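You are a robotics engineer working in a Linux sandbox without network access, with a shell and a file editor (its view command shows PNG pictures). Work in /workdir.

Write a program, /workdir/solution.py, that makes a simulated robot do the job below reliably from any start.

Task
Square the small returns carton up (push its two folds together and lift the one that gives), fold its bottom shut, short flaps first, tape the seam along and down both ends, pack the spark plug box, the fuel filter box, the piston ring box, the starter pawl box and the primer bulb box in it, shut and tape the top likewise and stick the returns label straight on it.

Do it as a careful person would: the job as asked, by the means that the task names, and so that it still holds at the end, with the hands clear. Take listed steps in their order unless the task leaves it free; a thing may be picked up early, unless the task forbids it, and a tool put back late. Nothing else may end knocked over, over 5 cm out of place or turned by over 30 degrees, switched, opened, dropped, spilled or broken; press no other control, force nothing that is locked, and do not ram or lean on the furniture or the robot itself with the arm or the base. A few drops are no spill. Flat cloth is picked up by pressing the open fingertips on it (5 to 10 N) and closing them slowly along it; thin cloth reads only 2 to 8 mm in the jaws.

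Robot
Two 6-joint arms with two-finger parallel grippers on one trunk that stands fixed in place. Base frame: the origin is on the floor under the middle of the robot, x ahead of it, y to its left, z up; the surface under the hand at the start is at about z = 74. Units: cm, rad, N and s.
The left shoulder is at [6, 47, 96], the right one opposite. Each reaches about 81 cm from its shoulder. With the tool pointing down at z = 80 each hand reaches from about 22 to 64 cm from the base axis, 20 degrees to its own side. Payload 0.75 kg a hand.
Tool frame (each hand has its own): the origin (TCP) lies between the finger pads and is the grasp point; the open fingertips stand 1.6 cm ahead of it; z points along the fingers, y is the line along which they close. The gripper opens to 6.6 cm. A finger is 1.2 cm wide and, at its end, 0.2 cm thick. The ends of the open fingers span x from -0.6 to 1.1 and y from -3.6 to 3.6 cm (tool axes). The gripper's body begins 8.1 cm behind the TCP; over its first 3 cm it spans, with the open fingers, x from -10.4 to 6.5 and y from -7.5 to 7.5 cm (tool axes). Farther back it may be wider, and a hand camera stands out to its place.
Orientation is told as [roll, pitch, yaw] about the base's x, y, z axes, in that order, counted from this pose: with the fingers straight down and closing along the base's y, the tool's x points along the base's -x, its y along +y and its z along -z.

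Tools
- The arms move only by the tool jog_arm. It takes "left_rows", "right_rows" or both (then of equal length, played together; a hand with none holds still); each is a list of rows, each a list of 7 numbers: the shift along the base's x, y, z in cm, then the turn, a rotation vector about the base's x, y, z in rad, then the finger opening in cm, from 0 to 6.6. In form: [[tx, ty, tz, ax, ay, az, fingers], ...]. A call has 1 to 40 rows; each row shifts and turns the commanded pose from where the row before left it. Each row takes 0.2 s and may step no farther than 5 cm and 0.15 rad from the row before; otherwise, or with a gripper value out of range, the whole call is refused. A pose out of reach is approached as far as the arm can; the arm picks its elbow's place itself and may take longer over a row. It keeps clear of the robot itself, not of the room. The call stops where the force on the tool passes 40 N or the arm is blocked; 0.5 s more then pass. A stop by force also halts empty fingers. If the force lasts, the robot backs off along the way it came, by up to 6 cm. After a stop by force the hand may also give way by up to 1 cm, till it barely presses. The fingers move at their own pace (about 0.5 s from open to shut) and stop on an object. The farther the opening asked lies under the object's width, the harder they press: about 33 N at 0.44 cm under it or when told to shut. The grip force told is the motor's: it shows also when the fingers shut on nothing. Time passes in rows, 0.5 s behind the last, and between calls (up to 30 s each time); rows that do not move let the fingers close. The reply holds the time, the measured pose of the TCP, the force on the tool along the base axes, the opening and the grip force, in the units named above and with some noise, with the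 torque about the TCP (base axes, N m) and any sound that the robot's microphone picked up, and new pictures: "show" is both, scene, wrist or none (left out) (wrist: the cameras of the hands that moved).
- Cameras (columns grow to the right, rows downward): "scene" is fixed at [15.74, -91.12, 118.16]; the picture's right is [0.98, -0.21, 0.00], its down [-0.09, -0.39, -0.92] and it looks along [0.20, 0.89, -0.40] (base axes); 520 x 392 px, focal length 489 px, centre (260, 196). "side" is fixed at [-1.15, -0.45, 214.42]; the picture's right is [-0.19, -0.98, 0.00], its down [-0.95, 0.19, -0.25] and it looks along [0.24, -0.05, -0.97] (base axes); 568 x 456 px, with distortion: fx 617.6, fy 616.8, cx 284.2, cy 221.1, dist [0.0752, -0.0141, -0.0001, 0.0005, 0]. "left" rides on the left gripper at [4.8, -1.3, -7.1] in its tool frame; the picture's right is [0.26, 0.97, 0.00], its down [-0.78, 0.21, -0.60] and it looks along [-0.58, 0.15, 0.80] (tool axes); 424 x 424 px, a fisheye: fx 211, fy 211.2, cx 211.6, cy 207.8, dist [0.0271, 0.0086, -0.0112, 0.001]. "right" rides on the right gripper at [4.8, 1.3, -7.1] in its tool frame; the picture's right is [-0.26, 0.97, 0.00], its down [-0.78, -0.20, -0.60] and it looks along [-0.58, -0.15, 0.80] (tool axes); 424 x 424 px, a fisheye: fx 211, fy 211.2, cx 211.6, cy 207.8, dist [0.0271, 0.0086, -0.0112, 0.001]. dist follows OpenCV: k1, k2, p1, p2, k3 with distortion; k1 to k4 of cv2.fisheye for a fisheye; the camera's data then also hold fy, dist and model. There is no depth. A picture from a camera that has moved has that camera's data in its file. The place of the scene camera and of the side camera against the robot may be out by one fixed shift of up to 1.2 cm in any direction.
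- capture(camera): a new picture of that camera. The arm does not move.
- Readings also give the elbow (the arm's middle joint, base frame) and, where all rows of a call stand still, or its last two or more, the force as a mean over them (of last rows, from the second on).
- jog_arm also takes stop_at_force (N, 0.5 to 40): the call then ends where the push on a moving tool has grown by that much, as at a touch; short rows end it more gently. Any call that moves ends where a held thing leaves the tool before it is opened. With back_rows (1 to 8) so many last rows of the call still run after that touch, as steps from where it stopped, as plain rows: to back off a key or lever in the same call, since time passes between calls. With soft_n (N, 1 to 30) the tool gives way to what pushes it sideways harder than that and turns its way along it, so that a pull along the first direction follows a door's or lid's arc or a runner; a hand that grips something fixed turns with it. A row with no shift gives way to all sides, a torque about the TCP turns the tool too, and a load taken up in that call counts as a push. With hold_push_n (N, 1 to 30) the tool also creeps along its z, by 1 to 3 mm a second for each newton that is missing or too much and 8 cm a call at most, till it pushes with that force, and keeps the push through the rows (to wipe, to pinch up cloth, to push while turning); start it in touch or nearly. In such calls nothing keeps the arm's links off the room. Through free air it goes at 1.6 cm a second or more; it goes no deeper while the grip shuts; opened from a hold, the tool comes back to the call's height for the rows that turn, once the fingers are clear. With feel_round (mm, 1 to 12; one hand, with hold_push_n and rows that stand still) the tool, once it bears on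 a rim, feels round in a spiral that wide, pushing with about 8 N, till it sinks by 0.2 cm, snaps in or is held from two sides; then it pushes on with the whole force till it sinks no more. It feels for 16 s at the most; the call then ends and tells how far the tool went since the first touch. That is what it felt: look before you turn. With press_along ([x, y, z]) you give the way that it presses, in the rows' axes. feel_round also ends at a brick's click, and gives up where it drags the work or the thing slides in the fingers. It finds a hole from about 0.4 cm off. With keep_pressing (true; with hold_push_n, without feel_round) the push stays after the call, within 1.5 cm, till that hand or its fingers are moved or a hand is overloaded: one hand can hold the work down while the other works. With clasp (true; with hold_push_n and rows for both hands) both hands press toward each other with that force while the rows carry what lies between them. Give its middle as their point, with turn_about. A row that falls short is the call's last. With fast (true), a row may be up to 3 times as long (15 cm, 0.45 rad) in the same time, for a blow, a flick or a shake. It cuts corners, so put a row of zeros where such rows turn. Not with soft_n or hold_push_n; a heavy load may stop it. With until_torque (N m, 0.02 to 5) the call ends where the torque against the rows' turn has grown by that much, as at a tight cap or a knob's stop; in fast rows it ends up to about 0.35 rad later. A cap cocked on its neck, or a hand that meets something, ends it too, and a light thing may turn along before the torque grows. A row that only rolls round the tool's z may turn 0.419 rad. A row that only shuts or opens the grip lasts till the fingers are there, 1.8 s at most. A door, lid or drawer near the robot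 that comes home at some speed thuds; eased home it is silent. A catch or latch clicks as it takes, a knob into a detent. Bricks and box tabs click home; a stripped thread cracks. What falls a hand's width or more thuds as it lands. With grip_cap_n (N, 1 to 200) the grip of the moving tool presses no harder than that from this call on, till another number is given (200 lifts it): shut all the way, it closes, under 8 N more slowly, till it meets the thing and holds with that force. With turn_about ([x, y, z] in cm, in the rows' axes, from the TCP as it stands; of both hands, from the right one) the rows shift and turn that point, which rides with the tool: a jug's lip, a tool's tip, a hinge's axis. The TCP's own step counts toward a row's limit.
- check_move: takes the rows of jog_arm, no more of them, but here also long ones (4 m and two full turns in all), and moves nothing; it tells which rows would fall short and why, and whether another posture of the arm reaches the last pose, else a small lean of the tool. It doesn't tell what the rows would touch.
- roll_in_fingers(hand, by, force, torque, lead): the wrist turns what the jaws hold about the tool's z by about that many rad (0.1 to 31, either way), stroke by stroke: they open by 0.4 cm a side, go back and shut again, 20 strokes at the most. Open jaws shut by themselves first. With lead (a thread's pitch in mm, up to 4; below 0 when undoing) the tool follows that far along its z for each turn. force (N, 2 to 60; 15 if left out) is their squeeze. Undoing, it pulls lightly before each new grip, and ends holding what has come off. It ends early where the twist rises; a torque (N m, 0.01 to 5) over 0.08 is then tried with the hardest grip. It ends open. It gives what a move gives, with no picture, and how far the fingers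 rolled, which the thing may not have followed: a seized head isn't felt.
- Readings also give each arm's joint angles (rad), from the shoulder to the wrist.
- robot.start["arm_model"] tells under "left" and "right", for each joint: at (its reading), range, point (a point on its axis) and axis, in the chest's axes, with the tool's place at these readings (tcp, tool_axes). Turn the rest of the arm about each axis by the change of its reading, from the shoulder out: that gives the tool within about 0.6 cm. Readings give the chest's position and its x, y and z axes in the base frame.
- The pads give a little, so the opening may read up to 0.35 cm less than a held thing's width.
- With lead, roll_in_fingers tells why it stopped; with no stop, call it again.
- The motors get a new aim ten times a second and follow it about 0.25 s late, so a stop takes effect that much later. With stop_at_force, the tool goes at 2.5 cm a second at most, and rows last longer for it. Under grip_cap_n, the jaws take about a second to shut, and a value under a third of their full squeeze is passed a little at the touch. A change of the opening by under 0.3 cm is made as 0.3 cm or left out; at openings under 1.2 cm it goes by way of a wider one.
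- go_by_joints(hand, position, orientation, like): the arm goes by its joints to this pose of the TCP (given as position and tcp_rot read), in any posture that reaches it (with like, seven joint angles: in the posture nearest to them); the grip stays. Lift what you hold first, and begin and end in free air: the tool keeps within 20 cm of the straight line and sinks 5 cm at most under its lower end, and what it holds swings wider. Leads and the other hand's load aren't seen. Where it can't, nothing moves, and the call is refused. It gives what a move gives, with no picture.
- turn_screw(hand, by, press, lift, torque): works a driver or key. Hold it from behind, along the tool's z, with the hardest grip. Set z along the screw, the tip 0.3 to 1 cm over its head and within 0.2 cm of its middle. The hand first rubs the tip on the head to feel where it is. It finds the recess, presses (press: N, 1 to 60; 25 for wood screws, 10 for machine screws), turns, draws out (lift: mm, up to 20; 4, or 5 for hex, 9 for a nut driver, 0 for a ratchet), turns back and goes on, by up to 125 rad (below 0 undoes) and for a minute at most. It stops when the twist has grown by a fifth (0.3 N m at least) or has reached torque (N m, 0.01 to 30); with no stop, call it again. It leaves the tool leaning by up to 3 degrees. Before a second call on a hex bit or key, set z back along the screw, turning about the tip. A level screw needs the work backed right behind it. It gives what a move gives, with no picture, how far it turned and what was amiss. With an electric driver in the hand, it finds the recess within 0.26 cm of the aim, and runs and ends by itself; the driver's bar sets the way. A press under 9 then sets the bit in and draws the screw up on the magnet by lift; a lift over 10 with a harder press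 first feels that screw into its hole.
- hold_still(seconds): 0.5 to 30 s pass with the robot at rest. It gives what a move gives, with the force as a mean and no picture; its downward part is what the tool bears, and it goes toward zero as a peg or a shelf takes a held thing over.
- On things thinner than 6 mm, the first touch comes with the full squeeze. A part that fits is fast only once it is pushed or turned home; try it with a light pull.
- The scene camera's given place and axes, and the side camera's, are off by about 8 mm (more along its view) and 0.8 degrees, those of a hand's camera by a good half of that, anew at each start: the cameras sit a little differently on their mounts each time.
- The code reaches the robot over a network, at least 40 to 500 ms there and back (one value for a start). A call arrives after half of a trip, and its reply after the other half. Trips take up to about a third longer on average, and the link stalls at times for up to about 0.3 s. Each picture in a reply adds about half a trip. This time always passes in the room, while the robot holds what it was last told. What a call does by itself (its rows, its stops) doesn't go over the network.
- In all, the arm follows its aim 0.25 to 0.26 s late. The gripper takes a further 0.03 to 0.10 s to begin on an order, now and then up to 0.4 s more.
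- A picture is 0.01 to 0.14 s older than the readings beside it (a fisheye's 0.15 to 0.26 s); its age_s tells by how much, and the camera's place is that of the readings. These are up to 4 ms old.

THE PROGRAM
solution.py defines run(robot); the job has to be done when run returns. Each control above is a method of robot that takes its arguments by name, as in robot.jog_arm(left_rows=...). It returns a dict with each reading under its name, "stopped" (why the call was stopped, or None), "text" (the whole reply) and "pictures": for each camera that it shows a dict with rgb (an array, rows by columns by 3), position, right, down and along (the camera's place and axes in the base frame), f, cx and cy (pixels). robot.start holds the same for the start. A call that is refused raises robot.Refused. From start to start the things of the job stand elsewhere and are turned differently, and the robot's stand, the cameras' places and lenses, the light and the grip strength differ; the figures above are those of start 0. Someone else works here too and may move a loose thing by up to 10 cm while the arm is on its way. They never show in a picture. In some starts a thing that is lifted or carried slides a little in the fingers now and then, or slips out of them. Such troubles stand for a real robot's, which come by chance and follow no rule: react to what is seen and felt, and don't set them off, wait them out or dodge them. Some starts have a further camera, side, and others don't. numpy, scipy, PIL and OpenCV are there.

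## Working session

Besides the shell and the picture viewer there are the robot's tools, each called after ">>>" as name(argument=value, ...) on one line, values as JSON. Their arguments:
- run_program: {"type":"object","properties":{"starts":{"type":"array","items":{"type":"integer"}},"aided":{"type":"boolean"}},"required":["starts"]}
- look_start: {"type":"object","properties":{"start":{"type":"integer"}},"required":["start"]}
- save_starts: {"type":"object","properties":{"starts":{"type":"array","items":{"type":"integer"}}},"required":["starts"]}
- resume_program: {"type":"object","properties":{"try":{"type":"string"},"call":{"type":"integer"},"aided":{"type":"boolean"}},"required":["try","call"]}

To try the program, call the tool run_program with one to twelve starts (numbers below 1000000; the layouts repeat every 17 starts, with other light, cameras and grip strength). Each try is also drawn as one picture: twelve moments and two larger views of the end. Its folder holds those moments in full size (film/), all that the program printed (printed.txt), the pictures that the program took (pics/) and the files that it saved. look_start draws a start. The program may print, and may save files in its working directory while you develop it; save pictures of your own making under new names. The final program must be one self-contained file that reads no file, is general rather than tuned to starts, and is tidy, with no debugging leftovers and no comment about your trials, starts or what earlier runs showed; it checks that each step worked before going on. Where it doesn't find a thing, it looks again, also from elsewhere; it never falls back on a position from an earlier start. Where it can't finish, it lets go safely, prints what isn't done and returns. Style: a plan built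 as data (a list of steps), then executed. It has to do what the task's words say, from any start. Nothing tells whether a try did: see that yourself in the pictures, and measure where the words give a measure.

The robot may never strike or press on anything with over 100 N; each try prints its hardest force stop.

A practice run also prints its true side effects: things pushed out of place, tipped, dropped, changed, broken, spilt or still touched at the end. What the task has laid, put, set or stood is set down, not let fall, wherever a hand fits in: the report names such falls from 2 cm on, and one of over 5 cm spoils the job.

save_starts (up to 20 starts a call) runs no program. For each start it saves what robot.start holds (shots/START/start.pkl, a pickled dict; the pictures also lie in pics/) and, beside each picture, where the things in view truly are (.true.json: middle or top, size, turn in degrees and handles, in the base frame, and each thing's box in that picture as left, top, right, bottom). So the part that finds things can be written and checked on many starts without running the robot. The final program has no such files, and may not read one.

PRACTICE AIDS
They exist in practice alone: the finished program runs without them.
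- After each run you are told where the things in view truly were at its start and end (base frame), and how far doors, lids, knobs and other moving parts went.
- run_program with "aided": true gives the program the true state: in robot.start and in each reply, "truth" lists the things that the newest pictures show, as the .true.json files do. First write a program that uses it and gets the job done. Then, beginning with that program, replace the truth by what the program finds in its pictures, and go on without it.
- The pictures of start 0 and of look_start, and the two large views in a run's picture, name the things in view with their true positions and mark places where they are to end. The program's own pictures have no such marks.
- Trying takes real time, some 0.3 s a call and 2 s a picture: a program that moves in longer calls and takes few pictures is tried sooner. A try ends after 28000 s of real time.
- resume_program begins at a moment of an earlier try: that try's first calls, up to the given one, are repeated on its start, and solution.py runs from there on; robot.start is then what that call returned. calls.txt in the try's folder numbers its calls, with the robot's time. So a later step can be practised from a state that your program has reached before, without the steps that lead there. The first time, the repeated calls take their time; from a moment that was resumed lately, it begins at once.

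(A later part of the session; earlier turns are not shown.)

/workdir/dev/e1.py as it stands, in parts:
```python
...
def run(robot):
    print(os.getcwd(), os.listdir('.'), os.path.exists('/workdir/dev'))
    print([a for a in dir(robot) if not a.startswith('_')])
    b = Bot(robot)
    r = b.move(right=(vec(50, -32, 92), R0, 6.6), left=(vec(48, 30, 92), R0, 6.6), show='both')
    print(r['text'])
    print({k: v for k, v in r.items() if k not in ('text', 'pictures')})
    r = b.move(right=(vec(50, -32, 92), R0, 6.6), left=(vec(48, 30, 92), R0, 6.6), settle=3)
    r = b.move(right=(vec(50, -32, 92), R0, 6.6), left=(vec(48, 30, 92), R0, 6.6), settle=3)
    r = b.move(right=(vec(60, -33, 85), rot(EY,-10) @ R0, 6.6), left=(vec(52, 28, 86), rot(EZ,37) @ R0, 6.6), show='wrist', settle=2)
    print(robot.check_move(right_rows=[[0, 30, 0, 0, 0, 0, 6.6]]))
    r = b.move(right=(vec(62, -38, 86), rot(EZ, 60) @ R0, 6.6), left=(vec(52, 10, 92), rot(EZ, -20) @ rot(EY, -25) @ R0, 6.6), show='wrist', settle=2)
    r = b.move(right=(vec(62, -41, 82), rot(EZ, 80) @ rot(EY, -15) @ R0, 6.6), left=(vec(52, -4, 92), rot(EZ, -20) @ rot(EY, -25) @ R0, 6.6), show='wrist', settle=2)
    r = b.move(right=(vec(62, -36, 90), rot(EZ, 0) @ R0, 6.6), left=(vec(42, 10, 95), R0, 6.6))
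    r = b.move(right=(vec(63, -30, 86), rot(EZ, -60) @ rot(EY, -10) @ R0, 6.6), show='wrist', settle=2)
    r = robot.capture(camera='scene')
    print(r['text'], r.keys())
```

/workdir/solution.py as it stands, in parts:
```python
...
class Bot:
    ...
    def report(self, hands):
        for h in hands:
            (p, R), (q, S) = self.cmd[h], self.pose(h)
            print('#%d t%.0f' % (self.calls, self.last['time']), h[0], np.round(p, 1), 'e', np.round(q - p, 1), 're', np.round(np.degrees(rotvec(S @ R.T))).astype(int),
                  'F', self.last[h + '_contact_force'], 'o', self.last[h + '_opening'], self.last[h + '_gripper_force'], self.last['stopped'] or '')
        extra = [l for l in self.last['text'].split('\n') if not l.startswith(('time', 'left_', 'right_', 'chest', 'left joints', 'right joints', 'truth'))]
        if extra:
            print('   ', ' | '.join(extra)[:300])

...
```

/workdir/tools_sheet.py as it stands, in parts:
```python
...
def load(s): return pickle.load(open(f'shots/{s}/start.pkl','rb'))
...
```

View /workdir/view/a.png

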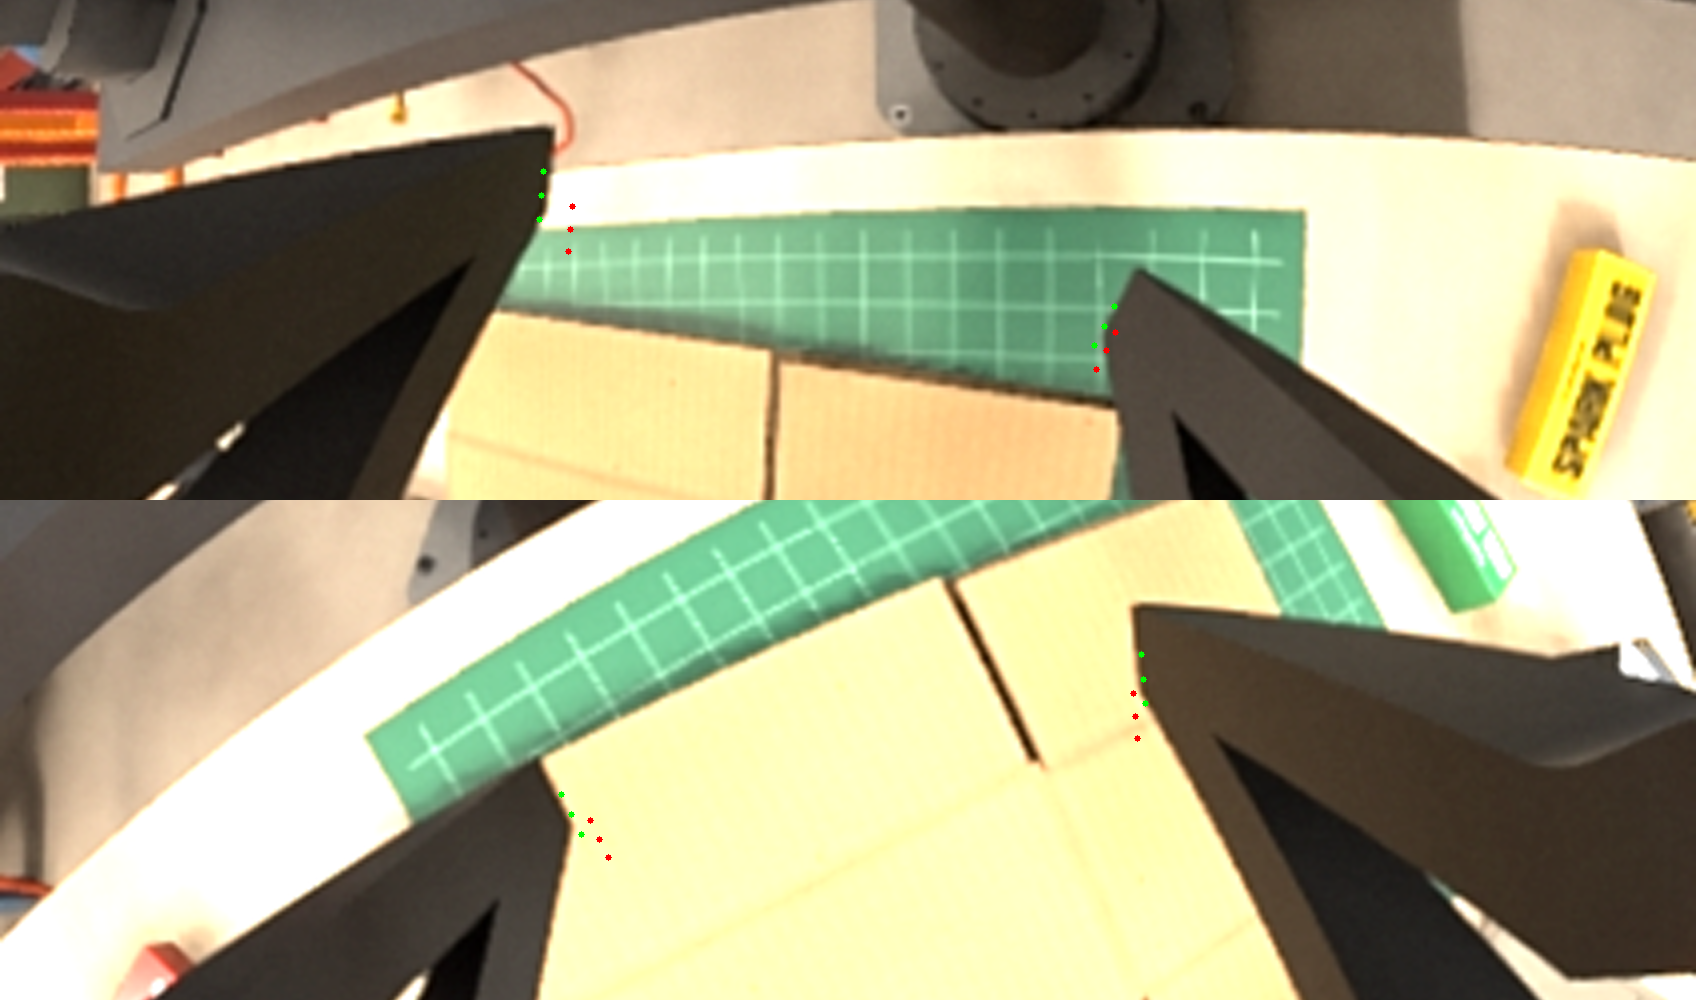

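```bash
mkdir -p /workdir/src /workdir/state && cd /workdir
cat > src/a_geometry.py <<'E'
import copy
import math

import cv2
import numpy as np
from scipy.optimize import least_squares, minimize
from scipy.spatial.transform import Rotation

# ---------------------------------------------------------------- geometry

EX, EY, EZ = np.eye(3)
TABLE, MAT = 74.0, 74.2


class Failed(Exception):
    """A step could not be done."""


def vec(*values):
    return np.array(values, float)


def norm(v):
    return float(np.linalg.norm(v))


def unit(v):
    return np.asarray(v, float) / norm(v)


def sind(deg):
    return math.sin(math.radians(deg))


def cosd(deg):
    return math.cos(math.radians(deg))


def wrap(deg, period=360):
    return (deg + period / 2) % period - period / 2


def heading(deg):
    return vec(cosd(deg), sind(deg), 0)


def azimuth(v):
    return math.degrees(math.atan2(v[1], v[0]))


def turned(rotvec):
    return Rotation.from_rotvec(rotvec).as_matrix()


def rot(axis, deg):
    return turned(unit(axis) * math.radians(deg))


def rotvec(R):
    return Rotation.from_matrix(R).as_rotvec()


def tool(z, x=None, y=None):
    """Tool axes with the fingers along z and its x (camera side) or y (closing line) as near as can be to the one given."""
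    z = unit(z)
    y = np.cross(z, x) if y is None else np.asarray(y, float)
    y = unit(y - z * (y @ z))
    return np.column_stack([np.cross(y, z), y, z])


def leaning(toward, deg):
    """The direction that points down and by so many degrees toward a level direction."""
    return -EZ * cosd(deg) + toward * sind(deg)


def between(a, b, t):
    return a[0] + (b[0] - a[0]) * t, turned(rotvec(b[1] @ a[1].T) * t) @ a[1]


class Solid:
    """A box with its middle, its axes (columns) and its size."""

    def __init__(self, middle, axes, size):
        self.p, self.R, self.half = np.asarray(middle, float), np.asarray(axes, float), np.asarray(size, float) / 2

    def distance(self, points):
        d = np.abs((points - self.p) @ self.R) - self.half
        return np.linalg.norm(np.maximum(d, 0), axis=-1) + np.minimum(d.max(-1), 0)

    def hides(self, eye, points, short=0.3):
        """Which of the points lie behind this box as seen from the eye."""
        o, d = (eye - self.p) @ self.R, (points - eye) @ self.R
        d = np.where(np.abs(d) < 1e-9, 1e-9, d)
        a, b = (-self.half - o) / d, (self.half - o) / d
        enter, leave = np.minimum(a, b).max(-1), np.maximum(a, b).min(-1)
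        return (enter < leave) & (leave > 0) & (enter < 1 - short / np.linalg.norm(d, axis=-1))


E
cat > src/b_arms.py <<'E'
# ---------------------------------------------------------------- arms

HANDS = ('left', 'right')
SIDE = {'left': -1, 'right': 1}
OPEN = 6.6
UPPER, BEND, FORE, WRIST = math.hypot(30, 6), math.atan2(6, 30), 30.0, 20.0
LOW = vec(-3.05, -1.80, 0.06, -3.05, -1.82, -3.05)
HIGH = vec(3.05, 1.21, 3.08, 3.05, 2.18, 3.05)
TIP = vec(0.3, 0, 1.6)  # the point between the fingertips, from the TCP: every pose below is that of this point
DOWN = np.diag([-1.0, 1.0, -1.0])


def about_z(a):
    c, s = math.cos(a), math.sin(a)
    return np.array([[c, -s, 0], [s, c, 0], [0, 0, 1.0]])


def about_y(a):
    c, s = math.cos(a), math.sin(a)
    return np.array([[c, 0, s], [0, 1.0, 0], [-s, 0, c]])


def shoulder(hand):
    return vec(6, -47 * SIDE[hand], 96)


def links(hand, q):
    """Elbow, wrist and tool axes at these joint angles."""
    s = SIDE[hand]
    waist = about_z(s * q[0])
    elbow = shoulder(hand) + UPPER * (waist @ about_y(q[1] + BEND))[:, 2]
    fore = waist @ about_y(q[1] + q[2])
    return elbow, elbow + FORE * fore[:, 2], fore @ about_z(s * q[3]) @ about_y(q[4]) @ about_z(s * q[5])


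def forward(hand, q):
    _, wrist, R = links(hand, q)
    return wrist + R @ (TIP + WRIST * EZ), R


def inverse(hand, p, R, near=None):
    """Joint angles for a pose, and the margin to the nearest limit (below zero: out of reach)."""
    s = SIDE[hand]
    w = p - R @ (TIP + WRIST * EZ) - shoulder(hand)
    spare = (UPPER + FORE - 0.6 - norm(w)) / 10
    d = min(max(norm(w), 5), UPPER + FORE - 0.3)
    waist = math.atan2(w[1], w[0])
    lean = math.atan2(math.hypot(w[0], w[1]), w[2])
    upper = lean - math.acos((UPPER ** 2 + d * d - FORE ** 2) / (2 * UPPER * d)) - BEND
    fore = lean + math.acos((FORE ** 2 + d * d - UPPER ** 2) / (2 * FORE * d))
    M = (about_z(waist) @ about_y(fore)).T @ R
    pitch = math.acos(np.clip(M[2, 2], -1, 1))
    roll, spin = s * math.atan2(M[1, 2], M[0, 2]), s * math.atan2(M[2, 1], -M[2, 0])
    q = vec(s * waist, upper, fore - upper, roll, pitch, spin)
    if near is not None:
        flipped = vec(*q[:3], wrap(roll + math.pi, math.tau), -pitch, wrap(spin + math.pi, math.tau))
        q = min(q, flipped, key=lambda o: np.abs(o - near).sum())
    return q, min(spare, (q - LOW).min(), (HIGH - q).min())


def hand_points(opening):
    """Points on the outside of a hand, in tool axes from the point between its fingertips."""
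    points = []
    for back in (0, 0.7, 1.5, 2.5, 3.5, 4.5, 5.5, 7.3, 9.2):
        half, thick = min(0.6 + 0.37 * back, 3.2), min(0.2 + 0.39 * back, 2.3)
        points += [(x * half, s * (opening / 2 + y * thick), -back) for x in (-1, 0, 1) for y in (0, 1) for s in (-1, 1)]
    points += [(x * (3.0 - 0.12 * abs(y)) - 0.3, y, z) for x in (-1, 0, 1) for y in np.linspace(-7.7, 7.7, 9) for z in (-9.4, -12.5)]
    points += [(x, y, z) for x, z in ((4, -8.6), (5.4, -8.1), (6.3, -9.3), (5.2, -10.6)) for y in (-2.2, 0, 2.2)]
    points += [(x, y, z) for x, z in ((-5.5, -13), (-7, -12), (-8.6, -11.2), (-10.2, -11.6), (-11.2, -13.8), (-7.5, -16)) for y in (-2.3, 0, 2.3)]
    points += [(x, y, z) for x in (-3, 2.6) for y in (-2.8, 2.8) for z in (-15, -18, -21.6, -24)]
    return np.array(points, float)


def clearance(pose, opening, solids, skip=0):
    """Least distance from a hand at this pose to the solids, leaving out so many cm of the fingers' ends."""
    points = hand_points(opening)
    points = pose[0] + points[-points[:, 2] >= skip] @ pose[1].T
    return min((s.distance(points).min() for s in solids), default=99.0)


class Arm:
    """One arm: its joint offsets, what it was last told, and where it truly is."""

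    def __init__(self, hand, reply):
        self.hand = hand
        self.offset = np.zeros(6)
        self.mount = np.zeros(6)
        self.grip = OPEN
        self.read(reply)
        self.rest()

    def read(self, reply):
        hand = self.hand
        R = Rotation.from_euler('xyz', reply[hand + '_tcp_rot']).as_matrix() @ DOWN
        self.told = np.array(reply[hand + '_position'], float) + R @ TIP, R
        self.joints = np.delete(np.array(reply[hand + '_joint angles'], float), 2)
        self.force = np.array(reply[hand + '_contact_force'], float)
        self.opening = reply[hand + '_opening']

    @property
    def pose(self):
        (p, R), (a, A), (b, B) = self.told, forward(self.hand, self.joints), forward(self.hand, self.joints + self.offset)
        return p + b - a, B @ A.T @ R

    def rest(self):
        """Take the arm's aim to be where it is, as the robot does after a stop."""
        self.sent, self.aim, self.q = self.told, self.pose, self.joints + self.offset

    def row_to(self, q, grip):
        p, R = forward(self.hand, np.clip(q - self.offset, LOW, HIGH))
        shift = (p - R @ TIP) - (self.sent[0] - self.sent[1] @ TIP)
        row = [*shift, *rotvec(R @ self.sent[1].T), grip]
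        self.sent, self.aim, self.q, self.grip = (p, R), forward(self.hand, q), q, grip
        return [round(float(v), 5) for v in row]


class Hands:
    """Moves both arms along true poses."""

    def __init__(self, robot):
        self.robot = robot
        self.arms = {hand: Arm(hand, robot.start) for hand in HANDS}

    def __getitem__(self, hand):
        return self.arms[hand]

    def call(self, name, **arguments):
        reply = getattr(self.robot, name)(**arguments)
        for arm in self.arms.values():
            arm.read(reply)
        return reply

    def play(self, tracks, wait=0, **options):
        """Runs tracks (hand: list of joint angles with an opening, one a row); tells why it stopped, if it did."""
        rows, before = [], {hand: self[hand].q for hand in tracks}
        for k in range(max(map(len, tracks.values()))):
            goal = {hand: track[min(k, len(track) - 1)] for hand, track in tracks.items()}
            n = max(self.rows_between(hand, before[hand], q, 4.4, 0.13) for hand, (q, _) in goal.items())
            rows += [{hand: (before[hand] + (q - before[hand]) * (i + 1) / n, grip) for hand, (q, grip) in goal.items()} for i in range(n)]
            before = {hand: q for hand, (q, _) in goal.items()}
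        rows += rows[-1:] * wait
        for k in range(0, len(rows), 40):
            part = {hand + '_rows': [self[hand].row_to(*row[hand]) for row in rows[k:k + 40]] for hand in tracks}
            stopped = self.call('jog_arm', show='none', **part, **options)['stopped']
            if stopped:
                for hand in tracks:
                    self[hand].rest()
                return stopped
        return None

    @staticmethod
    def rows_between(hand, a, b, step, turn):
        poses = [forward(hand, a + (b - a) * t) for t in np.linspace(0, 1, 5)]
        longest = max(max(norm(u[0] - v[0]) / step, norm(rotvec(u[1] @ v[1].T)) / turn) for u, v in zip(poses, poses[1:]))
        return max(1, math.ceil(max(4 * longest, np.abs(b - a).max() / 0.25) - 1e-6))

    def move(self, step=3.0, turn=0.11, wait=0, **goals):
        """Straight lines through the waypoints (position, axes, opening) of each hand; what is left out stays."""
        paths = {hand: goals.pop(hand) for hand in HANDS if hand in goals}
        paths = {hand: path if isinstance(path, list) else [path] for hand, path in paths.items()}
        at = {hand: (*self[hand].aim, self[hand].grip) for hand in paths}
        q = {hand: self[hand].q for hand in paths}
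        tracks = {hand: [] for hand in paths}
        for k in range(max(map(len, paths.values()))):
            to = {}
            for hand, path in paths.items():
                point = (*path[min(k, len(path) - 1)], None, None)
                to[hand] = tuple(old if new is None else new for old, new in zip(at[hand], point))
            n = max(1, *(math.ceil(max(norm(to[h][0] - at[h][0]) / step, norm(rotvec(to[h][1] @ at[h][1].T)) / turn) - 1e-6) for h in paths))
            for hand in paths:
                for i in range(n):
                    q[hand] = self.solve(hand, between(at[hand], to[hand], (i + 1) / n), q[hand])
                    tracks[hand].append((q[hand], to[hand][2]))
            at = to
        return self.play(tracks, wait, **goals)

    def solve(self, hand, pose, near):
        q, margin = inverse(hand, *pose, near)
        if margin < -0.15 or np.abs(q - near).max() > 2.0:
            raise Failed('the %s hand cannot get there' % hand)
        return q

    def swing(self, wait=0, **goals):
        """A move through free air, evenly in all joints."""
        tracks = {hand: [(inverse(hand, *goal[:2])[0], goal[2] if len(goal) > 2 else self[hand].grip)] for hand, goal in goals.items()}
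        return self.play(tracks, wait)

    def settle(self, tolerance=0.15, tries=3, **goals):
        """Goes to the poses and takes out what the soft joints leave over."""
        stopped = self.move(wait=1, **goals)
        for _ in range(tries):
            errors = {hand: (goal[0] - self[hand].pose[0], goal[1] @ self[hand].pose[1].T) for hand, goal in goals.items()}
            again = {hand: (self[hand].aim[0] + shift, R @ self[hand].aim[1]) for hand, (shift, R) in errors.items() if norm(shift) > tolerance}
            if stopped or not again:
                break
            stopped = self.move(wait=1, **again)
        return stopped


E
cat > src/c_carton.py <<'E'
# ---------------------------------------------------------------- the carton

LONG, SHORT, BOARD = 22.0, 15.0, 0.35  # inside measures and the board's thickness
HINGE = {'long': 5.03, 'short': 4.68}  # from the middle to the flaps' hinges
FLAP = 7.55
RIM = HINGE['long'] + BOARD / 2
WALLS = ('front', 'right', 'back', 'left')


class Carton:
    """The carton's middle, its axes (x along the front wall to its left, y from the front wall inward, z from bottom to top),
    the angle between the front and right walls (0 flat, 90 square) and each flap's angle (0 in line with its wall, 90 shut)."""

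    def __init__(self, p, R, angle=90.0):
        self.p, self.R, self.angle = p, R, angle
        self.flaps = {(wall, end): 0.0 for wall in WALLS for end in (-1, 1)}

    def wall(self, name):
        """The middle of a wall's inner face, its outward normal, its level direction and its width."""
        long, short = self.R[:, 0], self.R @ vec(-cosd(self.angle), sind(self.angle), 0)
        along, across, width, depth = (long, short, LONG, SHORT) if name in ('front', 'back') else (short, long, SHORT, LONG)
        across = across * (1 if name in ('back', 'left') else -1)
        out = np.cross(self.R[:, 2], along)
        return self.p + across * depth / 2, out * np.sign(out @ across), along, width

    def flap(self, name, end, angle=None):
        """The middle of a flap's hinge, the way from it to the free edge, and the flap's outward normal."""
        middle, out, _, width = self.wall(name)
        angle = self.flaps[name, end] if angle is None else angle
        up = end * self.R[:, 2]
        hinge = middle + out * BOARD / 2 + up * HINGE['long' if width == LONG else 'short']
        return hinge, up * cosd(angle) - out * sind(angle), out * cosd(angle) + up * sind(angle)

    def panels(self):
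        solids = {}
        for name in WALLS:
            middle, out, along, width = self.wall(name)
            height = 2 * HINGE['long' if width == LONG else 'short']
            solids[name] = Solid(middle + out * BOARD / 2, np.column_stack([along, self.R[:, 2], out]), (width, height, BOARD))
            for end in (-1, 1):
                hinge, way, normal = self.flap(name, end)
                solids[name, end] = Solid(hinge + way * FLAP / 2, np.column_stack([along, way, normal]), (width - 0.5, FLAP, BOARD))
        return solids


E
cat > dev/aid.py <<'E'
import pickle, glob, os
np.set_printoptions(precision=1, suppress=True, linewidth=200)
class Log:
    calls = 0; truth = {}; joints = []; loud = True
_call = Hands.call
def call(self, name, **a):
    r = _call(self, name, **a); Log.calls += 1; Log.time = r['time']; Log.last = r
    for t in r.get('truth') or []: Log.truth[t['name'].replace('small returns ', '')] = t
    if name == 'jog_arm':
        s = []
        for h in HANDS:
            if h + '_rows' in a:
                A = self[h]; (p, R), (q, S) = A.aim, A.pose
                s.append('%s%s e%s r%.0f F%s o%.2f' % (h[0], q, q - p, math.degrees(norm(rotvec(S @ R.T))), np.round(A.force).astype(int), A.opening))
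        extra = [l for l in r['text'].split('\n') if not l.startswith(('time', 'left_', 'right_', 'chest', 'left joints', 'right joints', 'truth'))]
        if Log.loud or r['stopped'] or extra: print('#%d' % Log.calls, ' '.join(s), r['stopped'] or '', ' | '.join(extra)[:200])
    return r
Hands.call = call
_solve = Hands.solve
def solve(self, hand, pose, near):
    q, m = inverse(hand, *pose, near)
    if m < 0 or np.abs(q - near).max() > 0.7: print('WARN', hand, pose[0], 'margin %.2f' % m, near, q)
    return _solve(self, hand, pose, near)
Hands.solve = solve

def peek(job, *cams):
    Log.truth = {}
    for c in cams or ('scene',): job.hands.call('capture', camera=c)
def true_carton(job, *cams):
    peek(job, *cams); T = Log.truth; c = job.carton
    ang = [t['now'] if 'back' not in n else 180 - t['now'] for n, t in T.items() if n.endswith(' wall')]
    if ang: c.angle = float(np.mean(ang))
    for w in WALLS:
        for e, en in ((-1, 'bottom'), (1, 'top')):
            t = T.get('carton %s %s flap' % (w, en))
            if t: c.flaps[w, e] = t['now']
    p0, R0 = c.p, c.R
    def res(x):
        c.p, c.R = p0 + x[:3], turned(x[3:]) @ R0; r = list(x * 1e-3); P = c.panels()
        for w in WALLS:
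            t = T.get('carton %s wall' % w if w != 'front' else 'carton')
            if t and w != 'front': r += list(P[w].p - t['centre'])
            for e, en in ((-1, 'bottom'), (1, 'top')):
                t = T.get('carton %s %s flap' % (w, en))
                if t: r += list(c.flap(w, e)[0] - t['pivot']) + list(P[w, e].p - t['centre'])
        return r
    r = least_squares(res, np.zeros(6)); res(r.x)
    print('   CARTON#%d' % Log.calls, c.p, 'x az %.1f el %.1f' % (azimuth(c.R[:, 0]), math.degrees(math.asin(c.R[2, 0]))), 'z', np.round(c.R[:, 2] * 100).astype(int), 'angle %.1f' % c.angle,
          ' '.join('%s%s%d' % (w[0], 'bt'[e > 0], a) for (w, e), a in c.flaps.items() if abs(a) > 0.5), 'fit %.2f' % np.abs(r.fun).max(),
          [(n, {k: v for k, v in t.items() if k not in ('name', 'box')}) for n, t in T.items() if 'tape' in n and 'gun' not in n] or '')
    return c

def key(r): return '%08.2f_%s' % (r['time'], '_'.join('%.0f' % v for v in (*r['left_position'], *r['right_position'])))
def run(robot):
    Log.last = robot.start
    for t in robot.start.get('truth') or []: Log.truth[t['name'].replace('small returns ', '')] = t
    done = -1
    if robot.start['time'] > 0.5:
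        fs = sorted(glob.glob('/workdir/state/*.pkl'), key=lambda f: (f.split('/')[-1][:-4] != key(robot.start), abs(float(f.split('/')[-1][:8]) - robot.start['time']), -os.path.getmtime(f)))
        state, name, Log.calls = pickle.load(open(fs[0], 'rb'))
        print('resumed after', name, fs[0].split('/')[-1], key(robot.start))
        job = Job(robot); thaw(job, state)
        done = [s[0] for s in PLAN].index(name)
    else:
        job = Job(robot)
    for name, step, *args in PLAN[done + 1:]:
        step(job, *args)
        print('== %s: call %d t%.0f' % (name, Log.calls, Log.last['time']))
        pickle.dump((freeze(job), name, Log.calls), open('/workdir/state/%s.pkl' % key(Log.last), 'wb'))
def pack(v):
    if type(v).__name__ in globals() and type(v) is globals()[type(v).__name__] and hasattr(v, '__dict__'):
        return ('@', type(v).__name__, {k: pack(x) for k, x in v.__dict__.items() if k != 'robot'})
    if isinstance(v, dict): return {k: pack(x) for k, x in v.items()}
    if isinstance(v, list): return [pack(x) for x in v]
    return v
def unpack(v):
    if isinstance(v, tuple) and len(v) == 3 and isinstance(v[0], str) and v[0] == '@':
        o = object.__new__(globals()[v[1]]); o.__dict__.update({k: unpack(x) for k, x in v[2].items()}); return o
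    if isinstance(v, dict): return {k: unpack(x) for k, x in v.items()}
    if isinstance(v, list): return [unpack(x) for x in v]
    return v
def freeze(job): return pack(job)
def thaw(job, state):
    robot = job.hands.robot; job.__dict__.update(unpack(state).__dict__); job.hands.robot = robot
    for a in job.hands.arms.values(): a.read(robot.start)
E
cat > dev/m1.py <<'E'
class Job:
    def __init__(self, robot):
        self.hands = Hands(robot)
        self.carton = Carton(vec(42, 0, 75), np.column_stack([EY, EZ, EX]), 2)

def cal0(job):
    H = job.hands
    H['left'].offset = np.radians([-0.9, .1, -.8, 4.25, -.45, 2.3]); H['left'].mount = vec(*np.radians([.12, -.4, -.07]), -.43, .33, .4)
    H['right'].offset = np.radians([1.3, 0, 0, -3.25, -3.0, 5.05]); H['right'].mount = vec(*np.radians([-.15, -.2, .02]), -.65, -.03, .45)
    for h in HANDS: H[h].rest()
    true_carton(job, 'side')
    job.mat = vec(42.1, 0.7, MAT)

def slide(job):
    H, c = job.hands, job.carton
    def poses(p, yaw, dz):
        n = heading(yaw)
        return {h: (vec(*(p - SIDE[h] * 11 * n)[:2], 75.2 + dz), tool(leaning(SIDE[h] * n, 25), x=-SIDE[h] * n)) for h in HANDS}
    yaw = azimuth(c.R[:, 0]); goal = job.mat + vec(-1, -1, 0)
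    H.swing(**poses(c.p, yaw, 8)); H.move(**poses(c.p, yaw, 1)); H.move(**poses(c.p, yaw, -1.6), step=0.6, wait=2)
    H.move(**poses(goal, 90, -1.6), step=0.7, turn=0.03, wait=1)
    H.move(**poses(goal, 90, 5))
    true_carton(job, 'scene')

def open_up(job):
    H, c = job.hands, job.carton
    n = unit(c.R[:, 0] * vec(1, 1, 0)); left = vec(*(c.p + 18.5 * n)[:2], MAT)
    def poses(angle, shift, gap, lift=0.0, r=15.0):
        fold = left - n * shift
        tl = np.interp(angle, (0, 50, 115), (20, 35, 54)); tr = np.interp(angle, (0, 115), (30, 60))
        at = fold - 22 * n + 0.35 * EZ + r * (-n * cosd(angle) + EZ * sind(angle)) + 0.35 * (-n * sind(angle) - EZ * cosd(angle))
        return dict(left=(fold + n * (0.6 + gap) + EZ * lift, tool(leaning(-n, tl), x=n)), right=(at - n * (gap + 0.6 * cosd(min(angle * 4, 90))) + EZ * lift, tool(leaning(n, tr), x=-n)))
    H.move(**poses(0, 0, 1.2, 5)); H.settle(**poses(0, 0, 1.2, 1.2)); H.move(**poses(0, 0, 1.2, -0.6), step=0.5, wait=1)
    H.move(**poses(0, 0.5, 0, -0.4), step=0.4, wait=1)
    true_carton(job, 'scene')
    for group in ([(3, 0.8, 14.5), (8, 0.8, 14.2)], [(15, 0.9, 14), (25, 1.2, 13.8), (40, 2.5, 13.6)], [(55, 4.5, 13.5), (70, 7, 13.5), (85, 9, 13.5)], [(100, 10, 13.5), (115, 10, 13.5)]):
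        ps = [poses(a, s, 0, -0.2, r) for a, s, r in group]
        H.move(**{h: [p[h] for p in ps] for h in HANDS}, step=1.0, wait=1)
        true_carton(job, 'scene')
    ps = [poses(a, 10, 0, 0, 13.5) for a in (100, 85, 70, 55, 45)]
    H.move(right=[p['right'] for p in ps], step=1.5)
    H.move(right=(H['right'].aim[0] + 5 * EZ - 5 * n,), left=(H['left'].aim[0] + 6 * EZ + 6 * n,))
    H.move(left=(H['left'].aim[0] + 16 * EZ + 10 * n,), right=(H['right'].aim[0] + 8 * EZ,))
    true_carton(job, 'scene')

def overfold(job):
    H, c = job.hands, job.carton
    for goal in (125, 135):
        n = unit(c.R[:, 0] * vec(1, 1, 0)); base = c.wall('front')[0] - 8 * n; a0 = c.angle
        R = tool(leaning(n, 30), x=-n)
        at = lambda a, dz: (base + 15 * (-n * cosd(a) + EZ * sind(a)) + EZ * (0.35 + dz), R)
        H.move(right=[at(a0, 5), at(a0, 1.5)]); H.move(right=at(a0, -1.2), step=0.7, wait=1)
        for lo, hi in ((a0, 100), (100, goal)):
            H.move(right=[at(a, np.interp(a, (100, 125), (-1.4, -0.9))) for a in np.linspace(lo, hi, 8)[1:]], step=1.0, wait=1)
            true_carton(job, 'scene')
        H.move(right=[at(a, 0.8) for a in np.linspace(goal, 90, 6)] + [at(90, 5)], step=1.0, wait=1)
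        true_carton(job, 'scene')

PLAN = [('cal', cal0), ('slide', slide), ('open', open_up), ('overfold', overfold)]
E
cat > mk.sh <<'E'
#!/bin/sh
cd /workdir; cat src/a_geometry.py src/b_arms.py src/c_carton.py "$@" dev/aid.py > solution.py; python -m py_compile solution.py
E
./mk.sh dev/m1.py
```

```text
(no output)
```

>>> run_program(starts=[0], aided=true)

```text
start 0: the program crashed; ended at 0 s after 1 calls; force stops 0; side effects: none; picture: runs/009_start0/film.png
truly, at the start (base frame, cm): spark plug box middle [31.5, 33.1, 75.3], turned 164.0 degrees; small returns carton inside top [40.7, 3.6, 82.0], turned -96.0 degrees; fuel filter box middle [41.8, 29.2, 75.7], turned -172.0 degrees; piston ring box middle [31.1, -32.0, 75.0], turned -162.0 degrees; starter pawl box middle [32.7, -45.3, 75.2], turned -3.0 degrees; primer bulb box middle [44.4, -26.8, 75.6], turned -94.0 degrees; returns label middle [57.4, 33.2, 81.5], turned -53.0 degrees; small returns carton left bottom flap middle [37.0, 7.5, 75.0], turned to 0.0 degrees (shut 90.0, open 0.0); small returns carton back bottom flap middle [34.8, -10.9, 75.3], turned to 0.0 degrees (shut 90.0, open 0.0); small returns carton left wall middle [45.4, 6.7, 75.0], turned to 2.0 degrees (shut 90.0, open 0.0); small returns carton right bottom flap middle [34.8, -14.4, 74.6], turned to -0.0 degrees (shut 90.0, open 0.0); small returns carton front bottom flap middle [36.2, 4.0, 74.4], turned to 0.0 degrees (shut 90.0, open 0.0); small returns carton back wall middle [43.6, -11.8, 75.3], turned to 178.0 degrees (shut 90.0, open 0.0); small returns carton right wall middle [43.3, -15.3, 74.6], turned to 2.0 degrees (shut 90.0, open 0.0); small returns carton left top flap middle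 [53.9, 5.8, 75.0], turned to 0.0 degrees (shut 90.0, open 0.0); label feeder middle [59.5, 34.8, 77.7], turned -53.0 degrees
truly, at the end (base frame, cm): spark plug box middle [31.5, 33.1, 75.3], turned 164.0 degrees; small returns carton inside top [40.7, 3.6, 82.0], turned -96.0 degrees; fuel filter box middle [41.8, 29.2, 75.7], turned -172.0 degrees; piston ring box middle [31.1, -32.0, 75.0], turned -162.0 degrees; starter pawl box middle [32.7, -45.3, 75.2], turned -3.0 degrees; primer bulb box middle [44.4, -26.8, 75.6], turned -94.0 degrees; returns label middle [57.4, 33.2, 81.5], turned -53.0 degrees; small returns carton left bottom flap middle [37.0, 7.5, 75.0], turned to 0.0 degrees (shut 90.0, open 0.0); small returns carton back bottom flap middle [34.8, -10.9, 75.3], turned to 0.0 degrees (shut 90.0, open 0.0); small returns carton left wall middle [45.4, 6.7, 75.0], turned to 2.0 degrees (shut 90.0, open 0.0); small returns carton right bottom flap middle [34.8, -14.4, 74.6], turned to -0.0 degrees (shut 90.0, open 0.0); small returns carton front bottom flap middle [36.2, 4.0, 74.4], turned to 0.0 degrees (shut 90.0, open 0.0); small returns carton back wall middle [43.6, -11.8, 75.3], turned to 178.0 degrees (shut 90.0, open 0.0); small returns carton right wall middle [43.3, -15.3, 74.6], turned to 2.0 degrees (shut 90.0, open 0.0); small returns carton left top flap middle [53.9, 5.8, 75.0], turned to 0.0 degrees (shut 90.0, open 0.0); label feeder middle [59.5, 34.8, 77.7], turned -53.0 degrees
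truly, parts that move: small returns carton left bottom flap turns from 90 (shut) to 0 (open) degrees: 0 at the start, 0 to 0 on the way, 0 at the end; small returns carton back bottom flap turns from 90 (shut) to 0 (open) degrees: 0 at the start, 0 to 0 on the way, 0 at the end; small returns carton left wall turns from 90 (shut) to 0 (open) degrees: 2 at the start, 2 to 2 on the way, 2 at the end; small returns carton right bottom flap turns from 90 (shut) to 0 (open) degrees: -0 at the start, -0 to -0 on the way, -0 at the end; small returns carton front bottom flap turns from 90 (shut) to 0 (open) degrees: 0 at the start, 0 to 0 on the way, 0 at the end; small returns carton back wall turns from 90 (shut) to 0 (open) degrees: 178 at the start, 178 to 178 on the way, 178 at the end; small returns carton right wall turns from 90 (shut) to 0 (open) degrees: 2 at the start, 2 to 2 on the way, 2 at the end; small returns carton left top flap turns from 90 (shut) to 0 (open) degrees: 0 at the start, 0 to 0 on the way, 0 at the end
Traceback (most recent call last):
  File "solution.py", line 468, in run
    step(job, *args)
    ~~~~^^^^^^^^^^^^
  File "solution.py", line 353, in cal0
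    true_carton(job, 'side')
    ~~~~~~~~~~~^^^^^^^^^^^^^
  File "solution.py", line 431, in true_carton
    peek(job, *cams); T = Log.truth; c = job.carton
    ~~~~^^^^^^^^^^^^
  File "solution.py", line 429, in peek
    for c in cams or ('scene',): job.hands.call('capture', camera=c)
                                 ~~~~~~~~~~~~~~^^^^^^^^^^^^^^^^^^^^^
  File "solution.py", line 408, in call
    r = _call(self, name, **a); Log.calls += 1; Log.time = r['time']; Log.last = r
  File "solution.py", line 228, in call
    arm.read(reply)
    ~~~~~~~~^^^^^^^
  File "solution.py", line 192, in read
    R = Rotation.from_euler('xyz', reply[hand + '_tcp_rot']).as_matrix() @ DOWN
                                   ~~~~~^^^^^^^^^^^^^^^^^^^
KeyError: 'left_tcp_rot'
```

```bash
cd /workdir && python - <<'E'
s=open('src/b_arms.py').read()
s=s.replace("""        for arm in self.arms.values():
            arm.read(reply)
        return reply""","""        if 'left_tcp_rot' in reply:
            for arm in self.arms.values():
                arm.read(reply)
        return reply""")
open('src/b_arms.py','w').write(s)
s=open('dev/aid.py').read()
s=s.replace("Log.time = r['time']; Log.last = r","Log.last = r if 'left_tcp_rot' in r else {**Log.last, **r}")
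s=s.replace("def key(r): return '%08.2f_%s' % (r['time'], '_'.join('%.0f' % v for v in (*r['left_position'], *r['right_position'])))","def key(r): return '%08.2f_%s' % (r['time'], '_'.join('%.0f' % v for v in (*r['left_position'], *r['right_position'])))\nMOCK = False")
s=s.replace("        step(job, *args)\n","        step(job, *args)\n        if MOCK: print('==', name); continue\n        job.hands.call('hold_still', seconds=0.5)\n")
s=s.replace("    peek(job, *cams); T = Log.truth; c = job.carton\n","    peek(job, *cams); T = Log.truth; c = job.carton\n    if MOCK: return c\n")
open('dev/aid.py','w').write(s)
E
cat > mock.py <<'E'
"""kinematic dry run of solution.py:  python mock.py [state-key-prefix]"""
import sys,pickle,glob,numpy as np,os
from scipy.spatial.transform import Rotation as Rot
import solution as S
S.MOCK=True; S.Log.loud=len(sys.argv)>2
class R:
    class Refused(Exception): pass
    def __init__(s):
        s.start=pickle.load(open('shots/0/start.pkl','rb')); s.t=0
        s.q={h:np.delete(np.array(s.start[h+'_joint angles']),2) for h in S.HANDS}; s.g={h:6.6 for h in S.HANDS}
        if len(sys.argv)>1 and sys.argv[1]!='-':
            f=max((f for f in glob.glob('state/*.pkl') if pickle.load(open(f,'rb'))[1]==sys.argv[1]),key=os.path.getmtime)
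            j=S.unpack(pickle.load(open(f,'rb'))[0]); s.t=float(f[6:14])
            for h in S.HANDS: s.q[h]=j.hands[h].q-j.hands[h].offset; s.g[h]=j.hands[h].grip
            s.start={**s.start,**s.reply()}
    def reply(s):
        r=dict(time=s.t,stopped=None,text='',pictures={})
        for h in S.HANDS:
            p,M=S.forward(h,s.q[h])
            r.update({h+'_position':p-M@S.TIP,h+'_tcp_rot':Rot.from_matrix(M@S.DOWN).as_euler('xyz'),h+'_joint angles':np.insert(s.q[h],2,0),h+'_contact_force':[0,0,0],h+'_opening':s.g[h],h+'_gripper_force':0,h+'_moment':[0,0,0]})
        return r
    def jog_arm(s,**k):
        for h in S.HANDS:
            for row in k.get(h+'_rows',[]):
                assert np.linalg.norm(row[:3])<=5 and np.linalg.norm(row[3:6])<=0.15 and 0<=row[6]<=6.6,row
                p,M=S.forward(h,s.q[h]); M2=Rot.from_rotvec(row[3:6]).as_matrix()@M
                s.q[h]=S.inverse(h,p-M@S.TIP+row[:3]+M2@S.TIP,M2,s.q[h])[0]; s.g[h]=row[6]
        s.t+=0.5+0.2*len(k.get('left_rows',k.get('right_rows'))); return s.reply()
    def capture(s,camera): return dict(time=s.t,pictures={camera:s.start.get('pictures',{}).get(camera)},text='',stopped=None)
    def hold_still(s,seconds): s.t+=seconds; return s.reply()
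S.run(R())
E
./mk.sh dev/m1.py; sed -i 's/^    true_carton(job, .side.)$/    true_carton(job, "side")/' dev/m1.py; python mock.py
```

```text
== cal
#2 l[42.  11.  83.2] e[ 0. -0. -0.] r0 F[0 0 0] o6.60 r[ 42.  -10.9  83.1] e[ 0.   0.1 -0.1] r0 F[0 0 0] o6.60  
#3 l[42.  11.  76.2] e[ 0. -0. -0.] r0 F[0 0 0] o6.60 r[ 42.  -10.9  76.1] e[ 0.   0.1 -0.1] r0 F[0 0 0] o6.60  
#4 l[42.  11.  73.6] e[ 0. -0. -0.] r0 F[0 0 0] o6.60 r[ 42.  -10.9  73.5] e[ 0.   0.1 -0.1] r0 F[0 0 0] o6.60  
#5 l[41.1 10.7 73.6] e[ 0. -0. -0.] r0 F[0 0 0] o6.60 r[ 41.1 -11.2  73.5] e[ 0.   0.1 -0.1] r0 F[0 0 0] o6.60  
#6 l[41.1 10.7 80.2] e[ 0. -0. -0.] r0 F[0 0 0] o6.60 r[ 41.1 -11.2  80.1] e[ 0.   0.1 -0.1] r0 F[0 0 0] o6.60  
== slide
#8 l[42.  20.3 79.2] e[ 0. -0. -0.] r0 F[0 0 0] o6.60 r[ 42.  -20.2  79.1] e[ 0.   0.1 -0.1] r0 F[0 0 0] o6.60  
#9 l[42.  20.3 75.4] e[ 0. -0. -0.] r0 F[0 0 0] o6.60 r[ 42.  -20.2  75.3] e[ 0.   0.1 -0.1] r0 F[0 0 0] o6.60  
#10 l[42.  20.3 73.6] e[ 0. -0. -0.] r0 F[0 0 0] o6.60 r[ 42.  -20.2  73.5] e[ 0.   0.1 -0.1] r0 F[0 0 0] o6.60  
#11 l[42.  18.6 73.8] e[ 0. -0. -0.] r0 F[0 0 0] o6.60 r[ 42.  -19.5  73.7] e[ 0.   0.1 -0.1] r0 F[0 0 0] o6.60  
#13 l[42.  18.3 74. ] e[ 0. -0. -0.] r0 F[0 0 0] o6.60 r[ 42.  -18.9  75.9] e[ 0.   0.1 -0.1] r0 F[0 0 0] o6.60  
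#15 l[42.  16.6 74. ] e[ 0. -0. -0.] r0 F[0 0 0] o6.60 r[ 42.  -16.6  82.8] e[ 0.   0.1 -0.1] r0 F[0 0 0] o6.60  
#17 l[42.  10.1 74. ] e[ 0. -0. -0.] r0 F[0 0 0] o6.60 r[ 42.  -14.   87.7] e[ 0.   0.1 -0.1] r0 F[0 0 0] o6.60  
#19 l[42.   9.1 74. ] e[ 0. -0. -0.] r0 F[0 0 0] o6.60 r[42.  -8.1 86.7] e[ 0.   0.  -0.1] r0 F[0 0 0] o6.60  
#21 r[ 42.  -23.2  83.8] e[ 0.   0.1 -0.1] r0 F[0 0 0] o6.60  
#22 l[42.  15.1 80. ] e[ 0. -0. -0.] r0 F[0 0 0] o6.60 r[ 42.  -28.2  88.8] e[ 0.   0.1 -0.1] r0 F[0 0 0] o6.60  
#23 l[42.  25.1 96. ] e[ 0. -0. -0.] r0 F[0 0 0] o6.60 r[ 42.  -28.2  96.8] e[ 0.   0.1 -0.1] r0 F[0 0 0] o6.60  
== open
#25 r[ 42.  -15.4  77.1] e[ 0.   0.1 -0.1] r0 F[0 0 0] o6.60  
#26 r[ 42.  -15.4  74.4] e[ 0.   0.1 -0.1] r0 F[0 0 0] o6.60  
#27 r[42.   2.2 88.4] e[ 0.   0.1 -0.1] r0 F[0 0 0] o6.60  
#29 r[42.   8.2 86.4] e[ 0.   0.1 -0.1] r0 F[0 0 0] o6.60  
#31 r[42.  -0.5 95. ] e[ 0.   0.1 -0.1] r0 F[0 0 0] o6.60  
#33 r[ 42.  -15.4  77.1] e[ 0.   0.1 -0.1] r0 F[0 0 0] o6.60  
#34 r[ 42.  -15.4  74.4] e[ 0.   0.1 -0.1] r0 F[0 0 0] o6.60  
#35 r[42.   2.2 88.4] e[ 0.   0.1 -0.1] r0 F[0 0 0] o6.60  
#37 r[42.  10.2 84.7] e[ 0.   0.1 -0.1] r0 F[0 0 0] o6.60  
#39 r[42.  -0.5 95. ] e[ 0.   0.1 -0.1] r0 F[0 0 0] o6.60  
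== overfold
```

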